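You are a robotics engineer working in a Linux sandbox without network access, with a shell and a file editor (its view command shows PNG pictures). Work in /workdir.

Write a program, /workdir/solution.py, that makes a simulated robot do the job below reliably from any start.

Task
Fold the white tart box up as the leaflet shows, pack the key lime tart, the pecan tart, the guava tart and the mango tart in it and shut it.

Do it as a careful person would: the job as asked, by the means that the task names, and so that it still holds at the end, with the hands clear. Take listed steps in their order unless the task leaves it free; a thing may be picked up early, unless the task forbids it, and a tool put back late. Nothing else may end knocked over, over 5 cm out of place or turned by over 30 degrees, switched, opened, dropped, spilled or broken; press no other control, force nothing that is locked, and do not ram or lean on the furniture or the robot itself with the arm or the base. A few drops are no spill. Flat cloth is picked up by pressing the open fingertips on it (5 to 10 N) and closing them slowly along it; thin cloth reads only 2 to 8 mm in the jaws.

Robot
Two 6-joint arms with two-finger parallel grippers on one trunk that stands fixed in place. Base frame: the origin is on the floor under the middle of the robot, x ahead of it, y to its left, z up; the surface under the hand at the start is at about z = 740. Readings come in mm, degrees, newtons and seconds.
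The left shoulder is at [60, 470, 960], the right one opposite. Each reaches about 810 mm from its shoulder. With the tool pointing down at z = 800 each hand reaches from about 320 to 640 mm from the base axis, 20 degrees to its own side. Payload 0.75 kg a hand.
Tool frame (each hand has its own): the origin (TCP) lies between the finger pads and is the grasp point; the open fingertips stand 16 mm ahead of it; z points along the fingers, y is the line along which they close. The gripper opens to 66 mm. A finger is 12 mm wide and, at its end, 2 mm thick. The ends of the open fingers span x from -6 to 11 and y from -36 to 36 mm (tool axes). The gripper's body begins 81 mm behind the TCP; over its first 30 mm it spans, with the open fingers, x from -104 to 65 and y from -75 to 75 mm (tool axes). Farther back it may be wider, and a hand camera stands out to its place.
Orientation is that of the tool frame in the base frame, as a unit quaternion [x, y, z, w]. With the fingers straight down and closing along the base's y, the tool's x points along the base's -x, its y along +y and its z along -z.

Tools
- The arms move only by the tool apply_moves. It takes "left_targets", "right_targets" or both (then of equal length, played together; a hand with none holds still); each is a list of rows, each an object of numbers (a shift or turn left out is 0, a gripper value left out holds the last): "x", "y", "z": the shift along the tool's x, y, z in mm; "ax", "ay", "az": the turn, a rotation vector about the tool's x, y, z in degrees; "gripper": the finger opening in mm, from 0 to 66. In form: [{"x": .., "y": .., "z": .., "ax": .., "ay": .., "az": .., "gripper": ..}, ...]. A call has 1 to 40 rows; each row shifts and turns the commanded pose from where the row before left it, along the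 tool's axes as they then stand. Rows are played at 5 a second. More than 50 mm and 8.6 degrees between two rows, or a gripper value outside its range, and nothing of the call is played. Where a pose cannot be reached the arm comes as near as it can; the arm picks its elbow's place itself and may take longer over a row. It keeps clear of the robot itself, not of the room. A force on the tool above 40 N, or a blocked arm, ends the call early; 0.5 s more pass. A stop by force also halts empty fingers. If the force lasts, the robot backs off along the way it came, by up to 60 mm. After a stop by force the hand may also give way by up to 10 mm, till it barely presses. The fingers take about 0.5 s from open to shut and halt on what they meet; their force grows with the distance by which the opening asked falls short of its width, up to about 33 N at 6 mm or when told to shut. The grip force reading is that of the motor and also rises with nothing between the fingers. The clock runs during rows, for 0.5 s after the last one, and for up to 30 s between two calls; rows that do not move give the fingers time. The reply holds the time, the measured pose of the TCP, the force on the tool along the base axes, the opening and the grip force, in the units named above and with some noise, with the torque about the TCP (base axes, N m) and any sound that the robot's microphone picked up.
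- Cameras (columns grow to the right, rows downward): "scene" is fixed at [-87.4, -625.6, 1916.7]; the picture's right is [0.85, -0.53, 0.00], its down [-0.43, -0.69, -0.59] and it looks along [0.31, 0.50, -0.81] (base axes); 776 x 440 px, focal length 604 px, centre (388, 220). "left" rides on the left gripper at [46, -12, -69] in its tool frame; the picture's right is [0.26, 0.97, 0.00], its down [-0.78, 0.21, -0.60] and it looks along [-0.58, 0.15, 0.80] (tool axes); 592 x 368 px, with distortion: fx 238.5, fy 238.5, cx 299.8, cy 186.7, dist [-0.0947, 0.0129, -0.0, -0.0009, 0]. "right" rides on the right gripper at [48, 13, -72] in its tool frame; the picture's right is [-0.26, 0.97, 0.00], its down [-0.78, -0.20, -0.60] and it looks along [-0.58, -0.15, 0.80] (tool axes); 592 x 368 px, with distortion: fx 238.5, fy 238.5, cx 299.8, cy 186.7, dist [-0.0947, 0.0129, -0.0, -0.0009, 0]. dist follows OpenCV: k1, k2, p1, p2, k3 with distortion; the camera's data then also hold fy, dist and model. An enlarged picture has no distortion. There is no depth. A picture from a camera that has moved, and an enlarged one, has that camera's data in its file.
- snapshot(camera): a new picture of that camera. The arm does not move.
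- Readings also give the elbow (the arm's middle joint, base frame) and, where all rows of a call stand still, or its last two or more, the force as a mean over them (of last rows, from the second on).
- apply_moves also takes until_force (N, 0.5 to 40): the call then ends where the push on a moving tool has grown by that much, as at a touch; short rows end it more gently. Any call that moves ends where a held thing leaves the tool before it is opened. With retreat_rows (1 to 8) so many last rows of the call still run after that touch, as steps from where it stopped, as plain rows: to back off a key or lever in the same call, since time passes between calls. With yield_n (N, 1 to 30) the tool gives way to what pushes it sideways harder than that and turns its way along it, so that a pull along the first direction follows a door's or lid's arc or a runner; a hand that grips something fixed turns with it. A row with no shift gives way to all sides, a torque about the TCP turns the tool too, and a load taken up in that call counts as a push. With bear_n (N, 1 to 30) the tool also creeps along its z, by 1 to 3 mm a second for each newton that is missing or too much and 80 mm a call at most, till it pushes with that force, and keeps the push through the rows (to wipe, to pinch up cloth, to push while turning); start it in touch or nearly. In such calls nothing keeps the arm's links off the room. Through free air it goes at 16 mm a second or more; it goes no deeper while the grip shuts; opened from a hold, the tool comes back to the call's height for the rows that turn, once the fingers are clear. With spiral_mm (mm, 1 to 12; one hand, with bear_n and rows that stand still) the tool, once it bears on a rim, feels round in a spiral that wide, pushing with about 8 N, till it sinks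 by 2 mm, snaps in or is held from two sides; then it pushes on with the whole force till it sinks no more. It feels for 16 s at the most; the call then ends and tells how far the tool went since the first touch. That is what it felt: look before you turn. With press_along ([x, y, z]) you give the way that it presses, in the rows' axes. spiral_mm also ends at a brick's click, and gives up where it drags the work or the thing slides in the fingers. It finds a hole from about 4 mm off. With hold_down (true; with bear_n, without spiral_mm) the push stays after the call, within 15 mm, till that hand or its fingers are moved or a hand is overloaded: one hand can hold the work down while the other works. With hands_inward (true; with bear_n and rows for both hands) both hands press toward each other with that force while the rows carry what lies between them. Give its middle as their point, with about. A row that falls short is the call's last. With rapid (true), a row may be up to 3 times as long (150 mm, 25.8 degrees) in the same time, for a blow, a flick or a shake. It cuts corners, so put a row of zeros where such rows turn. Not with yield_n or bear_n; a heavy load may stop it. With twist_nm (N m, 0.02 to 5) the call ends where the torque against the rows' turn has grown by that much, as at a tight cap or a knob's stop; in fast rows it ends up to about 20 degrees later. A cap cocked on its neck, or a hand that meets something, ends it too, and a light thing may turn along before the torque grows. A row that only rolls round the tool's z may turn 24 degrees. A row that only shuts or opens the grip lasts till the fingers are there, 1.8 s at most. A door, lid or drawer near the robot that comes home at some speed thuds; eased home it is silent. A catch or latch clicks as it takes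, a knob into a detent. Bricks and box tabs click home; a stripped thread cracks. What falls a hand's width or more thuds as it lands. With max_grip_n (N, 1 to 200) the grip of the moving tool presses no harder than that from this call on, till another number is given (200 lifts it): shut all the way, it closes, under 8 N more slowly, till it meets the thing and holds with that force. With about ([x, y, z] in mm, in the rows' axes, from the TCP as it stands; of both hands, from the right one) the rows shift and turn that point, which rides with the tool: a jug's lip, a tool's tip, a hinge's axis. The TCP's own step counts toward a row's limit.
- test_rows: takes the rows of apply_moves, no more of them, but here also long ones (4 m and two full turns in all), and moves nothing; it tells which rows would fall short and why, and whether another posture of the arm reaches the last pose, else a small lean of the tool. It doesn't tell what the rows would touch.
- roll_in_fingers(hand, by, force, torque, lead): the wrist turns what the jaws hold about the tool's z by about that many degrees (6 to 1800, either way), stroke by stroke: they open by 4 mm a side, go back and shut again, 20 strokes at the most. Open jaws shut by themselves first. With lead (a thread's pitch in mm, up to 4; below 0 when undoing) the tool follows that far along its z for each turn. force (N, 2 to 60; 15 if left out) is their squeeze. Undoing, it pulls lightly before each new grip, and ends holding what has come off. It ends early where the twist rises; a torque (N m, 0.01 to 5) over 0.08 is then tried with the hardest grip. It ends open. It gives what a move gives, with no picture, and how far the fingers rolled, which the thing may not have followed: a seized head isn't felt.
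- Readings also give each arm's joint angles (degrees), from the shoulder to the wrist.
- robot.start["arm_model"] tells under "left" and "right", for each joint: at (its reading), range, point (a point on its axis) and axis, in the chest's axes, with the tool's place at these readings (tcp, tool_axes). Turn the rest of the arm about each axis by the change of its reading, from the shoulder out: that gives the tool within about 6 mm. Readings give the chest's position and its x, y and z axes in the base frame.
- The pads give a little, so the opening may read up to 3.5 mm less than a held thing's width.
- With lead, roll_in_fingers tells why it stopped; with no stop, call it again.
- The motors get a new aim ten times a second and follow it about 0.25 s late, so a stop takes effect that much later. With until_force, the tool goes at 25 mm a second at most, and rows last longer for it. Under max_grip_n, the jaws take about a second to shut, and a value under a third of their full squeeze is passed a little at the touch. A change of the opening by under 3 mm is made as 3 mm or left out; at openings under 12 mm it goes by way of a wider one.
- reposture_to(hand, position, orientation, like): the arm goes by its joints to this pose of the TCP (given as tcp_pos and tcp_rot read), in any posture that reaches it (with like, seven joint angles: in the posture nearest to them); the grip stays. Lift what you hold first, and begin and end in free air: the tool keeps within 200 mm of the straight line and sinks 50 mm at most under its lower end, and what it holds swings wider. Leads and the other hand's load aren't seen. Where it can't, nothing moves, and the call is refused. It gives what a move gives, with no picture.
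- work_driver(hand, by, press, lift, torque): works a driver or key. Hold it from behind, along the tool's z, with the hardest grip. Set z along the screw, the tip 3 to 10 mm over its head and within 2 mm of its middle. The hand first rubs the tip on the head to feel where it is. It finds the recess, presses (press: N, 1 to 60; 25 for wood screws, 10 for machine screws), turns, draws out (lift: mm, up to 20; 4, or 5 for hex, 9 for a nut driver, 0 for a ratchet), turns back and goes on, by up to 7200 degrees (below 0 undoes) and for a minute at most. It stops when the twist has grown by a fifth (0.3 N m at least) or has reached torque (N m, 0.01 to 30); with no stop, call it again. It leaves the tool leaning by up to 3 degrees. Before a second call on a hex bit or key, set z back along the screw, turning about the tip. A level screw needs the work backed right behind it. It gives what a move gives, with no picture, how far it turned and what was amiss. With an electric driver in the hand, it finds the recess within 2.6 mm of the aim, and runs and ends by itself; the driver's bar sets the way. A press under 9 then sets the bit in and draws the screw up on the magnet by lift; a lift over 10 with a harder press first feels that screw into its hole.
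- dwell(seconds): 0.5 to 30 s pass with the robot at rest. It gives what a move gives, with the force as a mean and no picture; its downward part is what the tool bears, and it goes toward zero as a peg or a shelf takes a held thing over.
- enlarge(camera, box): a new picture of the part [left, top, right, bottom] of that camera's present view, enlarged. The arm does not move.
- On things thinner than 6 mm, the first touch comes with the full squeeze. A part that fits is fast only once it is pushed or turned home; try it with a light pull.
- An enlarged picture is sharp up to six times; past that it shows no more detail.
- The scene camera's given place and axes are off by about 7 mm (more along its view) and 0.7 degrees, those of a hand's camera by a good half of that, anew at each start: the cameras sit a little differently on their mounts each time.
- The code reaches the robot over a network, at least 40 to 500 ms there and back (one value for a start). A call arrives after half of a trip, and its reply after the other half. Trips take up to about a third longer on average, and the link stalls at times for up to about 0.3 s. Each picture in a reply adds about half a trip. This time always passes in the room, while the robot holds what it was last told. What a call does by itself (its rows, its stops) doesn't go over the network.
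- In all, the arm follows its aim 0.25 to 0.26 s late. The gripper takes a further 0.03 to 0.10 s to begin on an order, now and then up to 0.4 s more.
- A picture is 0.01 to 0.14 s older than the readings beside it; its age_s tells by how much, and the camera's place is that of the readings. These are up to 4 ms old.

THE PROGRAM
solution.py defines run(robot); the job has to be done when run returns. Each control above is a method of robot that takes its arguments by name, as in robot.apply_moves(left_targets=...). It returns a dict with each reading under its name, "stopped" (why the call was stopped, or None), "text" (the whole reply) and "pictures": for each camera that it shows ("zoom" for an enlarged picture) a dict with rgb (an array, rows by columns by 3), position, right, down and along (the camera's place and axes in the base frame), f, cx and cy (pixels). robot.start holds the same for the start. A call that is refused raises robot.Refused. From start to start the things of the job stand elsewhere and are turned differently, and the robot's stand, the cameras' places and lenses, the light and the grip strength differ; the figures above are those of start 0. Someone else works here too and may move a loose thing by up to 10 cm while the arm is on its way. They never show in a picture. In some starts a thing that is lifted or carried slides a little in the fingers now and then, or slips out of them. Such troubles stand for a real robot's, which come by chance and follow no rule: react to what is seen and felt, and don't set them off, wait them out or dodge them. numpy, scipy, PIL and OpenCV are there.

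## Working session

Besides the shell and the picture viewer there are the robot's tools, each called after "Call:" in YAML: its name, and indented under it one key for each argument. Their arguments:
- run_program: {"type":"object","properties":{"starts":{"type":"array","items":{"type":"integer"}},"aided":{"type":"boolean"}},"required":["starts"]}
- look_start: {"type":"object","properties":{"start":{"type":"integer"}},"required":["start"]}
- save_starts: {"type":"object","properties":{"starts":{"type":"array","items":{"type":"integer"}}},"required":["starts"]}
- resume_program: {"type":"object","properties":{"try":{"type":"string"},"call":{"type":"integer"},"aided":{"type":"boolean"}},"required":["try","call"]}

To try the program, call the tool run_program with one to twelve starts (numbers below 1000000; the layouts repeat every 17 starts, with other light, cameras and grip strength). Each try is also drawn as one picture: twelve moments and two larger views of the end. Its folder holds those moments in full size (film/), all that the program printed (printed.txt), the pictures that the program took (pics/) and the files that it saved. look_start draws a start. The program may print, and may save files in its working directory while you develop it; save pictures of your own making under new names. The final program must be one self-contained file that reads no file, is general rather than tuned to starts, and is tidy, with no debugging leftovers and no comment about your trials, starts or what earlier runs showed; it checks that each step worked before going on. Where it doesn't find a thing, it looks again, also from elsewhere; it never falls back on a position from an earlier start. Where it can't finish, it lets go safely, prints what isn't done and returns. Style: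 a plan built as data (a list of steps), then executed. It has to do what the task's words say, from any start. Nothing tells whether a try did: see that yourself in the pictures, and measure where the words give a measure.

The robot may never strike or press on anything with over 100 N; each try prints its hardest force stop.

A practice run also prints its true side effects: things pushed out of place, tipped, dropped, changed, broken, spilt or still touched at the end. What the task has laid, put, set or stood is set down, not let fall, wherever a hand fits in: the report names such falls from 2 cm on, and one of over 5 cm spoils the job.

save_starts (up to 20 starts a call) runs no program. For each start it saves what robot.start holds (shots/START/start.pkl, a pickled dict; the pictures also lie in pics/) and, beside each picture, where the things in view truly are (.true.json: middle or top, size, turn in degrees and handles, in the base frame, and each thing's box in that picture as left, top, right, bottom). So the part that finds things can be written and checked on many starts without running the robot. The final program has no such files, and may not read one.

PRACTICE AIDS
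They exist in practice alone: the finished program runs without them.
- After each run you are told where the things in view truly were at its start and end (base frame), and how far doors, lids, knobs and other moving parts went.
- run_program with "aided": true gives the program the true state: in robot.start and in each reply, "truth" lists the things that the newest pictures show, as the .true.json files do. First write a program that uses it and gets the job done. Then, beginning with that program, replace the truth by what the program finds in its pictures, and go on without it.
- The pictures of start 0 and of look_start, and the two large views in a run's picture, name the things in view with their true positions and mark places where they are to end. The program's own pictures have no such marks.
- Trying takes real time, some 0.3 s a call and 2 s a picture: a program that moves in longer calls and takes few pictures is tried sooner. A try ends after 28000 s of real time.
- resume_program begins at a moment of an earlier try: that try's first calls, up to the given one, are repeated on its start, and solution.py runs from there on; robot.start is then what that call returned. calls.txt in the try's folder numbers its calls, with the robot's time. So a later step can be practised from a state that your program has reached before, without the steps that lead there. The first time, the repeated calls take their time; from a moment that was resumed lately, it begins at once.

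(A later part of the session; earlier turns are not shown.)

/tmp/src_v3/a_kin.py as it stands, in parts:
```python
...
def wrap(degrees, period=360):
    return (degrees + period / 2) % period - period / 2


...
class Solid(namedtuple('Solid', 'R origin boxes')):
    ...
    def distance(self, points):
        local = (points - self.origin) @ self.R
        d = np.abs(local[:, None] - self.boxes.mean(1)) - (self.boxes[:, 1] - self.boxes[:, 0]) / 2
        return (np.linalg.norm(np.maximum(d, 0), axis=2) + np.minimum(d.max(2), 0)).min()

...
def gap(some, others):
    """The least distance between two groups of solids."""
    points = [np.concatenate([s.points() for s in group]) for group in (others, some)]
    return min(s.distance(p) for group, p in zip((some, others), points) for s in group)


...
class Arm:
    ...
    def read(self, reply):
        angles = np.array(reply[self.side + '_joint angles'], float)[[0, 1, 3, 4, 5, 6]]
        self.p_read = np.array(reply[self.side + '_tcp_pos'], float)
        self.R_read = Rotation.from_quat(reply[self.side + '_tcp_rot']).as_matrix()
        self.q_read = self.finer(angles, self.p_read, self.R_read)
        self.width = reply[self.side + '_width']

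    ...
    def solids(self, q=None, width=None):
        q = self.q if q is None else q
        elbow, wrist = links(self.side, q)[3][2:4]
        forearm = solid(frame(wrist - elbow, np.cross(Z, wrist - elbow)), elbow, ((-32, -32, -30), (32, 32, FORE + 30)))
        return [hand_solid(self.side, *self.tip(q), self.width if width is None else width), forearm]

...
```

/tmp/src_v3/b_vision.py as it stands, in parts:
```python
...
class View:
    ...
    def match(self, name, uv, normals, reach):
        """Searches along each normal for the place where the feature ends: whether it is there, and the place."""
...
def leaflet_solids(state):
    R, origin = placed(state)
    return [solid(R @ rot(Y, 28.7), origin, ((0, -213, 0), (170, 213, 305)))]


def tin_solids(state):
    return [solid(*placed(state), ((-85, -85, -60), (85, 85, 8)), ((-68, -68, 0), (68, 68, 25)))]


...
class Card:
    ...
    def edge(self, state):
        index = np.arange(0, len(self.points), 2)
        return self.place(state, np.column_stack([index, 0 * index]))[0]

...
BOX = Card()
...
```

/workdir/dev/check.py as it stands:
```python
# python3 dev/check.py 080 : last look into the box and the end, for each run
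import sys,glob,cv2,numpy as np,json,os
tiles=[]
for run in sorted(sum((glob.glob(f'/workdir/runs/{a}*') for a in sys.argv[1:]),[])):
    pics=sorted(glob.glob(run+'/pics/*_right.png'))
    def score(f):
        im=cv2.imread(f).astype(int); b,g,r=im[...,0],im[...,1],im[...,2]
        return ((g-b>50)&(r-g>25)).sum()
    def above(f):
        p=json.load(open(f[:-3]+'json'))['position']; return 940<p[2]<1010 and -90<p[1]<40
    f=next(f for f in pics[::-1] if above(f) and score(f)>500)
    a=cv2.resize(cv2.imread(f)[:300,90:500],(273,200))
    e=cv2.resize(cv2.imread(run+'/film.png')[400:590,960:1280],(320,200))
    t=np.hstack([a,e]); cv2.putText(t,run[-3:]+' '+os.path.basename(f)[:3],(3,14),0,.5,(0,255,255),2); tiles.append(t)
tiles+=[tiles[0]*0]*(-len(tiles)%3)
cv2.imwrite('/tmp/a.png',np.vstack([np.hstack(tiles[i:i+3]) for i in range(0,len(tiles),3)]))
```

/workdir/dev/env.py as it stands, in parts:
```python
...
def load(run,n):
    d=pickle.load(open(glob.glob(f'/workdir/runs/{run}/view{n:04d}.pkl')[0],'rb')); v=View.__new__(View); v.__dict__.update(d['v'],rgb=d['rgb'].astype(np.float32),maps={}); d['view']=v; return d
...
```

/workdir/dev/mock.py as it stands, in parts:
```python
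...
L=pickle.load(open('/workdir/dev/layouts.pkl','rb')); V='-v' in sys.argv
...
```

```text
truly, at the end (base frame, mm): white tart box inside top [354.0, 39.0, 743.0], turned -10.0 degrees; small baking tin middle [355.0, -192.0, 744.0], turned 126.0 degrees; tart box leaflet middle [626.0, 359.0, 873.0], turned -73.0 degrees; white tart box back wall middle [369.0, 119.0, 768.0], turned to 87.6 degrees (shut 90.0, open 0.0); white tart box lid middle [355.0, 44.0, 796.0], turned to 91.4 degrees (shut 90.0, open 0.0); white tart box wall top middle [340.0, -40.0, 794.0], turned to 94.0 degrees (shut 90.0, open 0.0); white tart box left lid wing middle [271.0, 56.0, 776.0], turned to 96.7 degrees (shut 90.0, open 0.0); white tart box left side middle [264.0, 54.0, 768.0], turned to 90.9 degrees (shut 90.0, open 0.0); white tart box front wall middle [339.0, -43.0, 768.0], turned to 89.5 degrees (shut 90.0, open 0.0); white tart box lid flap middle [341.0, -32.0, 775.0], turned to 88.1 degrees (shut 90.0, open 0.0)
truly, parts that move: white tart box right lid wing turns from 90 (shut) to 0 (open) degrees: 0 at the start, 0 to 162 on the way, 95.8 at the end; white tart box lid turns from 90 (shut) to 0 (open) degrees: 0 at the start, -2.1 to 91.4 on the way, 91.4 at the end; white tart box right back ear turns from 90 (shut) to 0 (open) degrees: 0 at the start, -69.4 to 153.6 on the way, 89.5 at the end; white tart box back wall turns from 90 (shut) to 0 (open) degrees: -0 at the start, -0.9 to 90.5 on the way, 87.6 at the end; white tart box lid flap turns from 90 (shut) to 0 (open) degrees: 0 at the start, -17 to 96.8 on the way, 88.1 at the end; white tart box left lid wing turns from 90 (shut) to 0 (open) degrees: 0 at the start, 0 to 163.2 on the way, 96.7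 at the end; white tart box right side turns from 90 (shut) to 0 (open) degrees: 0 at the start, 0 to 159.8 on the way, 90 at the end; white tart box left back ear turns from 90 (shut) to 0 (open) degrees: 0 at the start, -72.7 to 153.8 on the way, 89.5 at the end
The box is folded, packed and shut.

start 433: the program ran to its end; ended at 1255 s after 549 calls; force stops 0; side effects: none; picture: runs/093_start433/film.png
truly, at the start (base frame, mm): white tart box middle [410.0, 143.0, 741.0], turned -167.0 degrees; key lime tart middle [540.0, -378.0, 754.0], turned 82.0 degrees; white tart box inside top [410.0, 142.0, 743.0], turned -167.0 degrees; pecan tart middle [552.0, -297.0, 754.0], turned 107.0 degrees; guava tart middle [459.0, -366.0, 754.0], turned 132.0 degrees; mango tart middle [471.0, -285.0, 754.0], turned 157.0 degrees; white tart box right back ear middle [319.0, 12.0, 741.0], turned to 0.0 degrees (shut 90.0, open 0.0); white tart box back wall middle [434.0, 38.0, 741.0], turned to -0.0 degrees (shut 90.0, open 0.0); white tart box right side middle [295.0, 116.0, 741.0], turned to 0.0 degrees (shut 90.0, open 0.0); white tart box right lid wing middle [354.0, -90.0, 741.0], turned to 0.0 degrees (shut 90.0, open 0.0); white tart box lid middle [458.0, -62.0, 741.0], turned to 0.0 degrees (shut 90.0, open 0.0); white tart box left back ear middle [549.0, 66.0, 741.0], turned to 0.0 degrees (shut 90.0, open 0.0); white tart box right front ear middle [270.0, 221.0, 741.0], turned to -0.0 degrees (shut 90.0, open 0.0); white tart box left lid wing middle [563.0, -41.0, 741.0], turned to 0.0 degrees (shut 90.0, open 0.0); white tart box left side middle [525.0, 170.0, 741.0], turned to 0.0 degrees (shut 90.0, open 0.0); white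 tart box lid flap middle [480.0, -158.0, 741.0], turned to 0.0 degrees (shut 90.0, open 0.0)
truly, at the end (base frame, mm): white tart box middle [348.0, 8.0, 741.0], turned -9.0 degrees; white tart box inside top [349.0, 10.0, 743.0], turned -9.0 degrees; small baking tin middle [505.0, -332.0, 744.0], turned 82.0 degrees; white tart box wall top middle [337.0, -69.0, 794.0], turned to 94.6 degrees (shut 90.0, open 0.0); white tart box back wall middle [361.0, 90.0, 768.0], turned to 87.6 degrees (shut 90.0, open 0.0); white tart box front wall middle [336.0, -73.0, 768.0], turned to 89.5 degrees (shut 90.0, open 0.0); white tart box lid flap middle [338.0, -61.0, 775.0], turned to 88.0 degrees (shut 90.0, open 0.0); white tart box inner wall middle [337.0, -65.0, 768.0], turned to 84.6 degrees (shut 90.0, open 0.0); white tart box lid middle [349.0, 15.0, 796.0], turned to 91.6 degrees (shut 90.0, open 0.0)
truly, parts that move: white tart box right back ear turns from 90 (shut) to 0 (open) degrees: 0 at the start, -68.1 to 154 on the way, 89.5 at the end; white tart box back wall turns from 90 (shut) to 0 (open) degrees: -0 at the start, -1.4 to 90.5 on the way, 87.6 at the end; white tart box right side turns from 90 (shut) to 0 (open) degrees: 0 at the start, 0 to 158.9 on the way, 90 at the end; white tart box right lid wing turns from 90 (shut) to 0 (open) degrees: 0 at the start, 0 to 165.8 on the way, 97.6 at the end; white tart box lid turns from 90 (shut) to 0 (open) degrees: 0 at the start, -4.4 to 91.6 on the way, 91.6 at the end; white tart box left back ear turns from 90 (shut) to 0 (open) degrees: 0 at the start, -74.7 to 152.7 on the way, 89.5 at the end; white tart box right front ear turns from 90 (shut) to 0 (open) degrees: -0 at the start, -71.5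 to 149.3 on the way, 89.6 at the end; white tart box left lid wing turns from 90 (shut) to 0 (open) degrees: 0 at the start, 0 to 160.2 on the way, 94.5 at the end
The box is folded, packed and shut.

start 52713: the program ran to its end; ended at 1123 s after 550 calls; force stops 0; side effects: none; picture: runs/093_start52713/film.png
truly, at the start (base frame, mm): white tart box middle [410.0, 72.0, 741.0], turned -7.0 degrees; key lime tart middle [544.0, -239.0, 754.0], turned 113.0 degrees; white tart box inside top [410.0, 74.0, 743.0], turned -7.0 degrees; pecan tart middle [511.0, -164.0, 754.0], turned 138.0 degrees; guava tart middle [469.0, -272.0, 754.0], turned 163.0 degrees; mango tart middle [436.0, -196.0, 754.0], turned -172.0 degrees; white tart box left side middle [292.0, 87.0, 741.0], turned to 0.0 degrees (shut 90.0, open 0.0); white tart box left front ear middle [279.0, -20.0, 741.0], turned to -0.0 degrees (shut 90.0, open 0.0); small baking tin middle [490.0, -218.0, 744.0], turned 113.0 degrees; white tart box front wall middle [396.0, -35.0, 741.0], turned to -0.0 degrees (shut 90.0, open 0.0); white tart box inner wall middle [389.0, -94.0, 741.0], turned to -0.0 degrees (shut 90.0, open 0.0); white tart box wall top middle [392.0, -65.0, 741.0], turned to -0.0 degrees (shut 90.0, open 0.0); white tart box left back ear middle [306.0, 194.0, 741.0], turned to 0.0 degrees (shut 90.0, open 0.0); white tart box back wall middle [423.0, 180.0, 741.0], turned to -0.0 degrees (shut 90.0, open 0.0); white tart box right front ear middle [513.0, -49.0, 741.0], turned to -0.0 degrees (shut 90.0, open 0.0); white tart box right side middle [527.0, 57.0, 741.0], turned to 0.0 degrees (shut 90.0, open 0.0)
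truly, at the end (base frame, mm): white tart box inside top [353.0, 16.0, 743.0], turned -8.0 degrees; small baking tin middle [490.0, -218.0, 744.0], turned 113.0 degrees; white tart box back wall middle [364.0, 96.0, 768.0], turned to 87.6 degrees (shut 90.0, open 0.0); white tart box wall top middle [341.0, -63.0, 794.0], turned to 94.2 degrees (shut 90.0, open 0.0); white tart box front wall middle [340.0, -67.0, 768.0], turned to 89.5 degrees (shut 90.0, open 0.0); white tart box inner wall middle [342.0, -60.0, 768.0], turned to 85.0 degrees (shut 90.0, open 0.0); white tart box lid flap middle [342.0, -55.0, 773.0], turned to 87.4 degrees (shut 90.0, open 0.0); white tart box lid middle [353.0, 21.0, 795.0], turned to 92.3 degrees (shut 90.0, open 0.0)
truly, parts that move: white tart box left side turns from 90 (shut) to 0 (open) degrees: 0 at the start, 0 to 159.5 on the way, 89.9 at the end; white tart box left front ear turns from 90 (shut) to 0 (open) degrees: -0 at the start, -73.6 to 153.2 on the way, 89.6 at the end; white tart box front wall turns from 90 (shut) to 0 (open) degrees: -0 at the start, -2.7 to 90.5 on the way, 89.5 at the end; white tart box inner wall turns from 90 (shut) to 0 (open) degrees: -0 at the start, -0 to 109.9 on the way, 85 at the end; white tart box wall top turns from 90 (shut) to 0 (open) degrees: -0 at the start, -0.1 to 98.2 on the way, 94.2 at the end; white tart box left back ear turns from 90 (shut) to 0 (open) degrees: 0 at the start, -73.5 to 152.3 on the way, 89.5 at the end; white tart box back wall turns from 90 (shut) to 0 (open) degrees: -0 at the start, -1.4 to 90.5 on the way, 87.6 at the end; white tart box right front ear turns from 90 (shut) to 0 (open) degrees: -0 at the start, -73.3 to 145.7 on the way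, 89.6 at the end
pack the key lime tart: the tart seems to have moved
The box is folded, packed and shut.

start 190004: the program ran to its end; ended at 1223 s after 508 calls; force stops 0; side effects: none; picture: runs/093_start190004/film.png
truly, at the start (base frame, mm): white tart box middle [319.0, 135.0, 741.0], turned 11.0 degrees; key lime tart middle [531.0, -278.0, 754.0], turned 31.0 degrees; white tart box inside top [319.0, 137.0, 743.0], turned 11.0 degrees; pecan tart middle [602.0, -236.0, 754.0], turned 56.0 degrees; guava tart middle [490.0, -207.0, 754.0], turned 81.0 degrees; mango tart middle [560.0, -165.0, 754.0], turned 106.0 degrees; small baking tin middle [546.0, -222.0, 744.0], turned 31.0 degrees; white tart box left side middle [203.0, 113.0, 741.0], turned to 0.0 degrees (shut 90.0, open 0.0); white tart box front wall middle [339.0, 29.0, 741.0], turned to -0.0 degrees (shut 90.0, open 0.0); white tart box left front ear middle [223.0, 8.0, 741.0], turned to -0.0 degrees (shut 90.0, open 0.0); white tart box wall top middle [344.0, -1.0, 741.0], turned to -0.0 degrees (shut 90.0, open 0.0); white tart box inner wall middle [350.0, -30.0, 741.0], turned to -0.0 degrees (shut 90.0, open 0.0); white tart box back wall middle [299.0, 242.0, 741.0], turned to -0.0 degrees (shut 90.0, open 0.0); white tart box left back ear middle [183.0, 219.0, 741.0], turned to 0.0 degrees (shut 90.0, open 0.0); white tart box right side middle [435.0, 157.0, 741.0], turned to 0.0 degrees (shut 90.0, open 0.0); white tart box right front ear middle [455.0, 51.0, 741.0], turned to -0.0 degrees (shut 90.0, open 0.0)
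truly, at the end (base frame, mm): white tart box inside top [348.0, 11.0, 743.0], turned -11.0 degrees; white tart box back wall middle [364.0, 90.0, 768.0], turned to 87.6 degrees (shut 90.0, open 0.0); white tart box wall top middle [333.0, -68.0, 794.0], turned to 93.9 degrees (shut 90.0, open 0.0); small baking tin middle [546.0, -222.0, 744.0], turned 31.0 degrees; white tart box front wall middle [332.0, -71.0, 768.0], turned to 89.5 degrees (shut 90.0, open 0.0); white tart box lid flap middle [334.0, -60.0, 773.0], turned to 87.5 degrees (shut 90.0, open 0.0); white tart box inner wall middle [333.0, -64.0, 768.0], turned to 85.3 degrees (shut 90.0, open 0.0); white tart box lid middle [349.0, 16.0, 795.0], turned to 92.2 degrees (shut 90.0, open 0.0)
truly, parts that move: white tart box left side turns from 90 (shut) to 0 (open) degrees: 0 at the start, 0 to 160.2 on the way, 90 at the end; white tart box front wall turns from 90 (shut) to 0 (open) degrees: -0 at the start, -0.4 to 90.5 on the way, 89.5 at the end; white tart box left front ear turns from 90 (shut) to 0 (open) degrees: -0 at the start, -75.8 to 152.2 on the way, 89.6 at the end; white tart box wall top turns from 90 (shut) to 0 (open) degrees: -0 at the start, -0.1 to 98.2 on the way, 93.9 at the end; white tart box inner wall turns from 90 (shut) to 0 (open) degrees: -0 at the start, -0 to 110.7 on the way, 85.3 at the end; white tart box back wall turns from 90 (shut) to 0 (open) degrees: -0 at the start, -1.2 to 90.5 on the way, 87.6 at the end; white tart box left back ear turns from 90 (shut) to 0 (open) degrees: 0 at the start, -75.8 to 153.9 on the way, 89.5 at the end; white tart box right side turns from 90 (shut) to 0 (open) degrees: 0 at the start, 0 to 159.6 on the way, 90 at the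 end
The box is folded, packed and shut.

start 777777: the program ran to its end; ended at 1300 s after 524 calls; force stops 0; side effects: none; picture: runs/093_start777777/film.png
truly, at the start (base frame, mm): white tart box middle [302.0, 131.0, 741.0], turned -21.0 degrees; key lime tart middle [499.0, -329.0, 754.0], turned 97.0 degrees; white tart box inside top [303.0, 132.0, 743.0], turned -21.0 degrees; pecan tart middle [488.0, -247.0, 754.0], turned 122.0 degrees; guava tart middle [417.0, -339.0, 754.0], turned 147.0 degrees; mango tart middle [407.0, -258.0, 754.0], turned 172.0 degrees; small baking tin middle [453.0, -293.0, 744.0], turned 97.0 degrees; white tart box front wall middle [263.0, 29.0, 741.0], turned to -0.0 degrees (shut 90.0, open 0.0); white tart box wall top middle [253.0, 2.0, 741.0], turned to -0.0 degrees (shut 90.0, open 0.0); white tart box inner wall middle [242.0, -26.0, 741.0], turned to -0.0 degrees (shut 90.0, open 0.0); white tart box right front ear middle [374.0, -12.0, 741.0], turned to -0.0 degrees (shut 90.0, open 0.0); white tart box left front ear middle [153.0, 72.0, 741.0], turned to -0.0 degrees (shut 90.0, open 0.0); white tart box right side middle [412.0, 88.0, 741.0], turned to 0.0 degrees (shut 90.0, open 0.0); white tart box left side middle [192.0, 173.0, 741.0], turned to 0.0 degrees (shut 90.0, open 0.0); white tart box back wall middle [341.0, 232.0, 741.0], turned to -0.0 degrees (shut 90.0, open 0.0); white tart box right back ear middle [451.0, 189.0, 741.0], turned to 0.0 degrees (shut 90.0, open 0.0)
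truly, at the end (base frame, mm): white tart box inside top [352.0, 16.0, 743.0], turned -7.0 degrees; small baking tin middle [453.0, -293.0, 744.0], turned 97.0 degrees; white tart box wall top middle [342.0, -64.0, 794.0], turned to 94.0 degrees (shut 90.0, open 0.0); white tart box back wall middle [362.0, 96.0, 768.0], turned to 87.8 degrees (shut 90.0, open 0.0); white tart box front wall middle [342.0, -67.0, 768.0], turned to 89.5 degrees (shut 90.0, open 0.0); white tart box inner wall middle [342.0, -60.0, 768.0], turned to 85.2 degrees (shut 90.0, open 0.0); white tart box lid flap middle [343.0, -56.0, 767.0], turned to 85.6 degrees (shut 90.0, open 0.0)
truly, parts that move: white tart box front wall turns from 90 (shut) to 0 (open) degrees: -0 at the start, -0.8 to 90.5 on the way, 89.5 at the end; white tart box wall top turns from 90 (shut) to 0 (open) degrees: -0 at the start, -0.1 to 98.3 on the way, 94 at the end; white tart box inner wall turns from 90 (shut) to 0 (open) degrees: -0 at the start, -0 to 111 on the way, 85.2 at the end; white tart box right front ear turns from 90 (shut) to 0 (open) degrees: -0 at the start, -73.4 to 151.5 on the way, 89.6 at the end; white tart box left front ear turns from 90 (shut) to 0 (open) degrees: -0 at the start, -73.5 to 152.3 on the way, 89.6 at the end; white tart box right side turns from 90 (shut) to 0 (open) degrees: 0 at the start, 0 to 159.5 on the way, 89.9 at the end; white tart box left side turns from 90 (shut) to 0 (open) degrees: 0 at the start, 0 to 159.5 on the way, 89.9 at the end; white tart box back wall turns from 90 (shut) to 0 (open) degrees: -0 at the start, -0.7 to 90.5 on the way, 87.8 at the end
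pack the mango tart: the tart seems to have moved
The box is folded, packed and shut.

start 912345: the program ran to its end; ended at 1235 s after 535 calls; force stops 0; side effects: none; picture: runs/093_start912345/film.png
truly, at the start (base frame, mm): white tart box middle [417.0, 76.0, 741.0], turned 1.0 degrees; key lime tart middle [526.0, -199.0, 754.0], turned 166.0 degrees; white tart box inside top [417.0, 78.0, 743.0], turned 1.0 degrees; pecan tart middle [446.0, -179.0, 754.0], turned -169.0 degrees; guava tart middle [506.0, -278.0, 754.0], turned -144.0 degrees; mango tart middle [427.0, -259.0, 754.0], turned -119.0 degrees; small baking tin middle [476.0, -229.0, 744.0], turned 166.0 degrees; white tart box inner wall middle [421.0, -91.0, 741.0], turned to -0.0 degrees (shut 90.0, open 0.0); white tart box left side middle [299.0, 74.0, 741.0], turned to 0.0 degrees (shut 90.0, open 0.0); white tart box wall top middle [420.0, -62.0, 741.0], turned to -0.0 degrees (shut 90.0, open 0.0); white tart box left back ear middle [297.0, 181.0, 741.0], turned to 0.0 degrees (shut 90.0, open 0.0); white tart box front wall middle [419.0, -32.0, 741.0], turned to -0.0 degrees (shut 90.0, open 0.0); white tart box left front ear middle [301.0, -34.0, 741.0], turned to -0.0 degrees (shut 90.0, open 0.0); white tart box back wall middle [415.0, 184.0, 741.0], turned to -0.0 degrees (shut 90.0, open 0.0); white tart box right side middle [535.0, 79.0, 741.0], turned to 0.0 degrees (shut 90.0, open 0.0); white tart box left lid wing middle [305.0, 288.0, 741.0], turned to 0.0 degrees (shut 90.0, open 0.0)
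truly, at the end (base frame, mm): white tart box inside top [347.0, 17.0, 743.0], turned -9.0 degrees; small baking tin middle [476.0, -229.0, 744.0], turned 166.0 degrees; white tart box back wall middle [359.0, 97.0, 768.0], turned to 87.5 degrees (shut 90.0, open 0.0); white tart box wall top middle [335.0, -62.0, 794.0], turned to 93.9 degrees (shut 90.0, open 0.0); white tart box front wall middle [335.0, -65.0, 768.0], turned to 89.5 degrees (shut 90.0, open 0.0); white tart box lid flap middle [337.0, -54.0, 776.0], turned to 88.4 degrees (shut 90.0, open 0.0); white tart box inner wall middle [336.0, -58.0, 768.0], turned to 85.3 degrees (shut 90.0, open 0.0); white tart box lid middle [348.0, 23.0, 796.0], turned to 91.2 degrees (shut 90.0, open 0.0)
truly, parts that move: white tart box inner wall turns from 90 (shut) to 0 (open) degrees: -0 at the start, -0 to 110.8 on the way, 85.3 at the end; white tart box left side turns from 90 (shut) to 0 (open) degrees: 0 at the start, 0 to 159.7 on the way, 90 at the end; white tart box wall top turns from 90 (shut) to 0 (open) degrees: -0 at the start, -0.2 to 98.3 on the way, 93.9 at the end; white tart box left back ear turns from 90 (shut) to 0 (open) degrees: 0 at the start, -74.3 to 153.5 on the way, 89.5 at the end; white tart box front wall turns from 90 (shut) to 0 (open) degrees: -0 at the start, -3.1 to 90.5 on the way, 89.5 at the end; white tart box left front ear turns from 90 (shut) to 0 (open) degrees: -0 at the start, -74.4 to 153.6 on the way, 89.6 at the end; white tart box back wall turns from 90 (shut) to 0 (open) degrees: -0 at the start, -1.1 to 90.5 on the way, 87.5 at the end; white tart box right side turns from 90 (shut) to 0 (open) degrees: 0 at the start, 0 to 159.6 on the way, 90 at the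 end
The box is folded, packed and shut.
```

```bash
cd /workdir; cat dev/mock.py; python3 -c "
import pickle; L=pickle.load(open('dev/layouts.pkl','rb'))
for k in (L.items() if isinstance(L,dict) else enumerate(L)): print(k)" | cut -c1-220
```

```text
# offline run of the planner with ideal perception: python3 dev/mock.py layout...
exec(open('/workdir/dev/env.py').read())
import traceback
L=pickle.load(open('/workdir/dev/layouts.pkl','rb')); V='-v' in sys.argv
NEXT={}
class Mock:
    class Refused(Exception): pass
    def __init__(s,k): s.start=pickle.load(open(f'/workdir/shots/{k}/start.pkl','rb')); s.t=0
    def apply_moves(s,**kw):
        for h in SIDES:
            for r in kw.get(h+'_targets',[]):
                assert np.linalg.norm([r[k] for k in 'xyz'])<=50 and np.linalg.norm([r[k] for k in('ax','ay','az')])<=8.6
                if 'gripper' in r: J.arms[h].width=43 if kw.get('max_grip_n')==3.5 else max(1,r['gripper'])
        J.clicks+=kw.get('max_grip_n')==10; s.t+=0.2*len(kw.get('left_targets') or kw['right_targets'])+0.9
        for a in J.arms.values(): a.q_read=NEXT.get(a.side,a.q_read)
        return dict(stopped=None,text='heard: click' if kw.get('max_grip_n')==10 else '')
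    def dwell(s,seconds): s.t+=seconds; return {}
def learn(s): s.q_read=s.q
Arm.learn=learn
_rows=Arm.rows
def rows(s,path):
    out=_rows(s,path); NEXT[s.side]=out[-1][1][0]
    if S['free']:
        return out
    o=J.other(s.side); things=[PLATE]+(leaflet_solids(J.leaflet) if J.leaflet else [])
    for r,st in out[::3]+out[-1:]:
        own=s.solids(st[0],r.get('gripper'))
        for n,g in (('fixed',gap(own,things)),('arms',gap(own,o.solids()) if not S['both'] else 99),('turn',spare_turn(st[0]))):
            if g<S['min'].get(n,(99,))[0]: S['min'][n]=(round(g),S['step'])
    return out
Arm.rows=rows
_go=Rig.go
def go(s,aims,*a,**k): S['both']=len(aims)>1; _go(s,aims,*a,**k)
Rig.go=go
def look(s,creases=(),also=()):
    eyes=ON_LID if 20<s.box['back']<70 else ON_BASE; o=placed(s.box)[1]
    for side,(eye,t) in eyes.items():
        s.vantage(side,o+eye,o+t); d=np.linalg.norm(s.arms[side].camera(s.arms[side].q)[0]-o-eye)
        if d>5 and V: print('    vantage off',side,round(d))
    s.robot.t+=2; return True
Job.look=look; Job.glance=lambda s,side:None; Rig.view=lambda s,*a:None
_drag=Job.drag; _carry=Job.carry
def drag(s,goal):
    _drag(s,goal); d=goal-spot(s.box); s.box=posed(spot(s.box)+unit(d)*min(np.linalg.norm(d),110)*0.8,s.box); S['moves'].append('d')
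    if V: print('    drag',pose_of(s.box))
def carry(s,goal,st):
    _carry(s,goal,st); S['moves'].append('c')
    if V: print('    carry',goal)
Job.drag,Job.carry=drag,carry
_route=Room.route
def route(s,a,goal):
    p=_route(s,a,goal)
    if V: print('    route',np.array([s.margins(x) for x in p]).min(0).round(),np.array(p)[::max(1,len(p)//10)].round().astype(int).tolist())
    return p
Room.route=route
def find_leaflet(j): j.leaflet=L[K]['leaflet']
def find_blank(j): j.box={**dict.fromkeys(BOX.names[1:],0.),**L[K]['box']}
def calibrate_arms(j,n=5):
    ms=[]
    for side,arm in j.arms.items():
        j.retire(j.other(side).side)
        qs=varied_poses(j,side,n); S['moves'].append(str(len(qs)))
        for q in qs:
            j.travel(side,Aim(*arm.tip(q),66)); v=View.__new__(View); v.side,v.q=side,q; ms.append(Match(v,0,0,0,0))
            if '-c' in sys.argv: print('    cal',side,q.round(),(arm.camera(q)[0]-placed(j.box)[1]).round())
    j.sightings.append((j.box,ms))
def measure_leaflet(j):
    R,origin=placed(j.leaflet); [j.view_from('left',(300,origin[1]+y,1000),origin+R@(40,y,80)) for y in (-90,90)]
def find_tin(j):
    next(over_tin(j)); j.tin=j.tin or dict(L[K]['tin']); j.tin_home=j.tin_home or j.tin
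def refine(thing,views,state,*a): return Fit(state,1,99,[])
def find_tarts(view,around,spread):
    R,o=placed(J.tin); return [dict(posed((*(o+R@(x,y,0))[:2],0)),flavour=n) for n,(x,y) in zip(FLAVOURS,((-41,-41),(41,-41),(41,41),(-41,41)))]
def packed(j,k): return True
def is_shut(j): j.box.update(back=90,lid=90,flap=90); return True
SURVEY=[s._replace(act=globals().get(s.act.__name__,s.act)) for s in SURVEY]
_attempt=attempt
def attempt(j,step):
    S['step']=step.name
    if V: print(step.name,round(j.robot.t))
    return _attempt(j,step)
for K in [int(a) for a in sys.argv[1:] if a[0]!='-']:
    NEXT.clear(); S=dict(min={},free='-f' in sys.argv,moves=[],step=''); t=time.time(); J=Job(Mock(K))
    ok=execute(J,SURVEY) or execute(J,plan(1 if abs(wrap(J.box['yaw']))<90 else -1)+TIDYING) or 'ok'
    print(K,ok,round(J.robot.t),'s sim',round(time.time()-t),'s cpu',''.join(S['moves']),S['min'],flush=True)
(0, {'box': {'x': 300.0, 'y': 95.0, 'yaw': -17.0}, 'leaflet': {'x': np.float64(611.5930193882405), 'y': np.float64(212.55801269637274), 'yaw': np.float64(0.48571502313825893)}, 'tin': {'x': 337.0, 'y': -301.0, 'yaw': 12.
(1, {'box': {'x': 334.0, 'y': 129.0, 'yaw': -12.0}, 'leaflet': {'x': np.float64(610.8612434267048), 'y': np.float64(46.41440365544595), 'yaw': np.float64(-5.05125201663191)}, 'tin': {'x': 470.0, 'y': -213.0, 'yaw': -94.0
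(2, {'box': {'x': 295.0, 'y': 150.0, 'yaw': 10.0}, 'leaflet': {'x': np.float64(610.9213407869445), 'y': np.float64(113.95541724094466), 'yaw': np.float64(-11.16058276172049)}, 'tin': {'x': 439.0, 'y': -277.0, 'yaw': 34.0
(3, {'box': {'x': 311.0, 'y': 53.0, 'yaw': 20.0}, 'leaflet': {'x': np.float64(539.1828908965128), 'y': np.float64(57.70346539519236), 'yaw': np.float64(-9.037451643720017)}, 'tin': {'x': 345.0, 'y': -303.0, 'yaw': 90.0}}
(4, {'box': {'x': 425.0, 'y': 147.0, 'yaw': -8.0}, 'leaflet': {'x': np.float64(688.8197852847759), 'y': np.float64(234.94512216610937), 'yaw': np.float64(11.673002845384389)}, 'tin': {'x': 410.0, 'y': -357.0, 'yaw': 149.
(5, {'box': {'x': 361.0, 'y': 249.0, 'yaw': 9.0}, 'leaflet': {'x': np.float64(606.2160869629087), 'y': np.float64(261.0945596894941), 'yaw': np.float64(4.107792240986411)}, 'tin': {'x': 374.0, 'y': -107.0, 'yaw': -137.0}
(6, {'box': {'x': 417.0, 'y': 78.0, 'yaw': 1.0}, 'leaflet': {'x': np.float64(637.0091178388068), 'y': np.float64(276.9750112696744), 'yaw': np.float64(9.531078250494547)}, 'tin': {'x': 476.0, 'y': -229.0, 'yaw': 166.0}})
(7, {'box': {'x': 312.0, 'y': 231.0, 'yaw': 13.0}, 'leaflet': {'x': np.float64(625.0094611559302), 'y': np.float64(344.14623954226045), 'yaw': np.float64(3.0472139534267777)}, 'tin': {'x': 394.0, 'y': -147.0, 'yaw': 96.0
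(8, {'box': {'x': 410.0, 'y': 142.0, 'yaw': -167.0}, 'leaflet': {'x': np.float64(671.3362793817001), 'y': np.float64(20.205736762672323), 'yaw': np.float64(-2.741376874425806)}, 'tin': {'x': 505.0, 'y': -332.0, 'yaw': 82
(9, {'box': {'x': 428.0, 'y': 93.0, 'yaw': 15.0}, 'leaflet': {'x': np.float64(625.524128470862), 'y': np.float64(59.362314348608805), 'yaw': np.float64(-7.258078117741199)}, 'tin': {'x': 454.0, 'y': -327.0, 'yaw': 30.0}}
(10, {'box': {'x': 303.0, 'y': 132.0, 'yaw': -21.0}, 'leaflet': {'x': np.float64(597.809425858449), 'y': np.float64(139.77307419414169), 'yaw': np.float64(2.9508642521747896)}, 'tin': {'x': 453.0, 'y': -293.0, 'yaw': 97.
(11, {'box': {'x': 302.0, 'y': 157.0, 'yaw': -10.0}, 'leaflet': {'x': np.float64(519.4802042651303), 'y': np.float64(208.24511069040918), 'yaw': np.float64(-12.404170997311898)}, 'tin': {'x': 464.0, 'y': -158.0, 'yaw': -
(12, {'box': {'x': 319.0, 'y': 137.0, 'yaw': 11.0}, 'leaflet': {'x': np.float64(626.0964920902345), 'y': np.float64(281.38186785914195), 'yaw': np.float64(-8.687832238128905)}, 'tin': {'x': 450, 'y': -280, 'yaw': 0}})
(13, {'box': {'x': 410.0, 'y': 74.0, 'yaw': -7.0}, 'leaflet': {'x': np.float64(690.4468181461781), 'y': np.float64(234.8908007661166), 'yaw': np.float64(-4.723544893392885)}, 'tin': {'x': 490.0, 'y': -218.0, 'yaw': 113.0
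(14, {'box': {'x': 502.0, 'y': 266.0, 'yaw': 3.0}, 'leaflet': {'x': np.float64(683.1843537699137), 'y': np.float64(331.68007028689715), 'yaw': np.float64(-5.681359653825827)}, 'tin': {'x': 363.0, 'y': -33.0, 'yaw': -111.
(15, {'box': {'x': 333.0, 'y': 290.0, 'yaw': -155.0}, 'leaflet': {'x': np.float64(544.2876974184913), 'y': np.float64(322.5225360806576), 'yaw': np.float64(16.58607286965201)}, 'tin': {'x': 351.0, 'y': -193.0, 'yaw': 126
(16, {'box': {'x': 416.0, 'y': 367.0, 'yaw': 17.0}, 'leaflet': {'x': np.float64(645.9299153020843), 'y': np.float64(244.76203075723348), 'yaw': np.float64(-2.949493063308214)}, 'tin': {'x': 427.0, 'y': -82.0, 'yaw': -61.
```

```bash
cd /workdir; python3 dev/check.py 093
```

```text
(no output)
```

View /tmp/a.png

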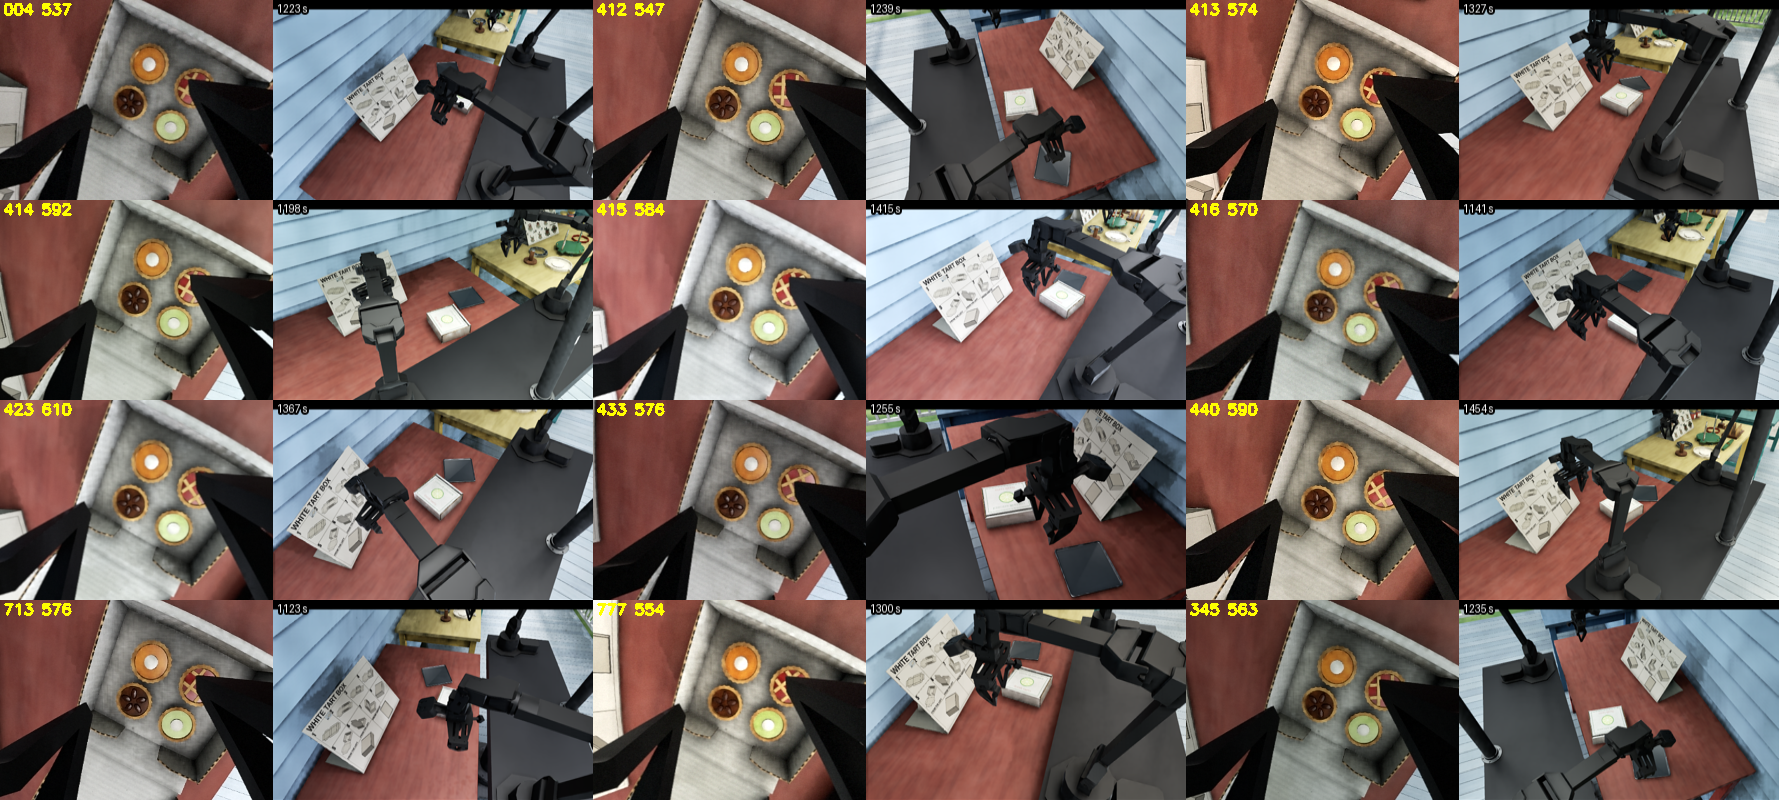

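```bash
cd /workdir; cat > /tmp/gen.py <<'E'
exec(open('/workdir/dev/env.py').read())
L=pickle.load(open('/workdir/dev/layouts.pkl','rb')); L[12]['tin']={'x':546.,'y':-222.,'yaw':31.}
def gaps(l):
    b=BOX.solids({**dict.fromkeys(BOX.names[1:],0.),**l['box']}); f=leaflet_solids(l['leaflet']); t=tin_solids(l['tin'])
    e=BOX.edge({**dict.fromkeys(BOX.names[1:],0.),**l['box']})
    return np.array([f[0].distance(e),t[0].distance(e),gap(t,f),e[:,0].min(),e[:,1].max()])
G=np.array([gaps(L[k]) for k in range(17)]); print(G.round().T)
rng=np.random.default_rng(1); out={k:L[k] for k in range(17)}
while len(out)<17+60:
    rev=len(out)%3==0
    for _ in range(10000):
        l=dict(box=dict(x=rng.uniform(290,510),y=rng.uniform(40,370),yaw=wrap(rng.uniform(-25,25)+180*rev)),
           leaflet=dict(x=rng.uniform(515,695),y=rng.uniform(10,350),yaw=rng.uniform(-17,17)),
           tin=dict(x=rng.uniform(335,550),y=rng.uniform(-360,-30),yaw=rng.uniform(-45,45)))
        g=gaps(l)
        if np.all(g[:4]>=G.min(0)[:4]*0.9) and g[4]<G[:,4].max(): break
    out[len(out)]=l
pickle.dump(out,open('/workdir/dev/layouts2.pkl','wb'))
E
python3 /tmp/gen.py; sed -i "s#dev/layouts.pkl#dev/layouts2.pkl#; s#shots/{k}/start#shots/{k%17}/start#; s#def look(s,creases=(),also=()):#def look(s,creases=(),also=(),hoped=()):#" dev/mock.py; time timeout 500 python3 dev/mock.py 0 15 17 18
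```

```text
[[110. 129. 142.  42.  65.  94.  82. 159.  70.  24.  70.  54. 115. 119.  16.  44.  63.]
 [102.  49. 144.  63. 197.  43.  11.  98.  42. 114. 149.  67. 132.   7.  35.  52. 136.]
 [291.  34. 125. 100. 409. 202. 252. 249.  90. 128. 150.  37. 177. 189. 216. 304. 152.]
 [130. 171. 121.  99. 268. 191. 272. 126. 245. 234. 129. 142. 141. 255. 354. 154. 215.]
 [432. 467. 487. 386. 484. 586. 410. 568. 348. 429. 465. 495. 474. 411. 600. 499. 702.]]
0 ok 1060 s sim 21 s cpu 55d55cccc {'turn': (8, 'raise the front wall'), 'fixed': (14, 'crease a wing'), 'arms': (14, 'raise a side')}
15 ok 1173 s sim 31 s cpu 55d55ccccc {'turn': (8, 'raise the front wall'), 'fixed': (13, 'turn the lid to the left'), 'arms': (15, 'fold an ear in')}
17 ok 1099 s sim 20 s cpu 55dd55cccc {'turn': (11, 'fold an ear in'), 'fixed': (14, 'crease a wing'), 'arms': (14, 'raise a side')}
18 ok 1066 s sim 26 s cpu 55d55cccc {'turn': (9, 'raise the front wall'), 'fixed': (13, 'turn the lid to the left'), 'arms': (15, 'fold an ear in')}
real	1m38.739s
user	1m38.833s
sys	0m0.044s
```

```bash
cd /workdir; (python3 dev/mock.py $(seq 19 47) > /tmp/m1.txt 2>&1 &) ; (python3 dev/mock.py $(seq 48 76) > /tmp/m2.txt 2>&1 &); sleep 570; wc -l /tmp/m1.txt /tmp/m2.txt
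```

```text
  23 /tmp/m1.txt
  23 /tmp/m2.txt
  46 total
```

```bash
while pgrep -f dev/mock.py >/dev/null; do sleep 5; done; cat /tmp/m1.txt /tmp/m2.txt | python3 -c "
import sys,re
for l in sys.stdin:
    m=re.match(r'(\d+) ok .* cpu (\S+) (.*)',l)
    if m:
        d=eval(m.group(3)); bad={k:v for k,v in d.items() if v[0]<6}
        print(m.group(1),m.group(2),bad or '',end='; ')
    else: print('\n',l[:230].rstrip())
"
```

```text
19 55d55cccccc ; 20 5555cccc ; 21 55d55cccc ; 22 55d55ccccc ; 23 55d55cccccc ; 24 55d55cccc ; 25 55d55cccc ; 26 5555cccc ; 27 55d55cccc ; 28 5555cccc ; 29 5555cccc {'turn': (5, 'move the tin out of the way')}; 30 5555cccc ; 31 55d55cccccc ; 32 55d55cccccc ; 33 55d55cccc ; 34 55d55cccc ; 35 5555cccc ; 36 55d55cccc ; 37 5555cccc ; 38 55dd55cccc ; 39 55d55cccc ; 40 55d55cccccc ; 41 55d55cccc ; 42 5555cccc ; 43 55d55cccccc ; 44 55d55cccc ; 45 55d55cccc ; 46 55d55cccc ; 47 55d55cccc ; 48 55d55cccc ; 49 55d55cccc ; 50 55d55cccc ; 51 55d55ccccc {'fixed': (-5, 'raise a side')}; 52 55d55cccc ; 53 55d55cccccc ; 54 55dd55cccc ; 55 55d55cccc ; 56 55d55ccccc ; 57 55d55cccc ; 58 55d55cccc ; 59 55dd55cccccc ; 60 55d55cccc ; 61 55d55cccc ; 62 55dd55cccc ; 63 55d55cccc ; 64 55d55cccc ; 65 55d55cccc ; 66 55d55cccc ; 67 55d55cccc ; 68 5555cccc ; 69 55d55cccc ; 70 55dd55cccc ; 71 55d55cccc ; 72 55d55cccc ; 73 55d55cccc ; 74 55d55cccc ; 75 55dd55cccc ; 76 55d55cccc ; 
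```

```bash
cd /workdir; cmp solution.py runs/093_start412/solution.py && cmp solution.py runs/092_start400/solution.py && echo same; wc -l solution.py; sed -n 1,75p solution.py; grep -n -i "open(\|pickle\|truth\|debug\|trial\|TODO\|start [0-9]\|layout\|print(" solution.py; cat runs/09[23]_*/printed.txt | sort | uniq -c
```

```text
same
2101 solution.py
"""Folds the tart box, packs the four tarts in it and shuts it.

The hand cameras fit a hinged model of the card to its edges; the flat blank also serves to calibrate both arms.
The job is three lists of steps at the end: SURVEY, plan() and TIDYING. A folding step builds a script of moves in the
box's own axes, has the box put where that script fits, plays it and is checked by camera; what fails is tried again.
Units: mm, degrees, newtons.
"""
import contextlib
import copy
import functools
import itertools
import re
from collections import namedtuple

import cv2
import numpy as np
from scipy.spatial.transform import Rotation

SIDES = ('left', 'right')
X, Y, Z = np.eye(3)
TABLE = 740.
TIP = 16.  # from the TCP to the fingertips


class Trouble(Exception):
    """A step didn't go as planned."""


class Unreachable(Trouble):
    """An arm can't get there."""


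class Slipped(Trouble):
    """A thing has left the fingers."""


class Moved(Trouble):
    """A thing is not where it was last seen."""


# ---------------------------------------------------------------- geometry

def unit(v):
    v = np.asarray(v, float)
    return v / np.linalg.norm(v)


def cs(degrees):
    return np.cos(np.radians(degrees)), np.sin(np.radians(degrees))


def wrap(degrees, period=360):
    return (degrees + period / 2) % period - period / 2


def rot(axis, degrees):
    (x, y, z), (c, s) = unit(axis), cs(degrees)
    d = 1 - c
    return np.array([[c + d * x * x, d * x * y - s * z, d * x * z + s * y],
                     [d * x * y + s * z, c + d * y * y, d * y * z - s * x],
                     [d * x * z - s * y, d * y * z + s * x, c + d * z * z]])


def rotvec(R):
    return np.degrees(Rotation.from_matrix(R).as_rotvec())


def turn(v):
    return cv2.Rodrigues(np.radians(np.asarray(v, float)))[0]


def frame(z, y):
    z = unit(z)
    y = unit(np.asarray(y, float) - z * (z @ y))
    return np.column_stack([np.cross(y, z), y, z])
2063:        print(f'{step.name}: {trouble}')
2083:            print(f'{step.name}: {trouble}')
2101:    print('Not done: ' + '; '.join(left) if left else 'The box is folded, packed and shut.')
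     24 The box is folded, packed and shut.
      1 crease a wing: the box seems to have moved
      1 fold a wing in: the box seems to have moved
      1 pack the guava tart: the tart seems to have moved
      1 pack the key lime tart: the tart seems to have moved
      2 pack the mango tart: the tart seems to have moved
      1 roll the inner wall over: stopped in row 20 (left hand): the force on the tool passed its limit at 40 N (the readings are from after the stop); the commanded pose is now the measured one
```

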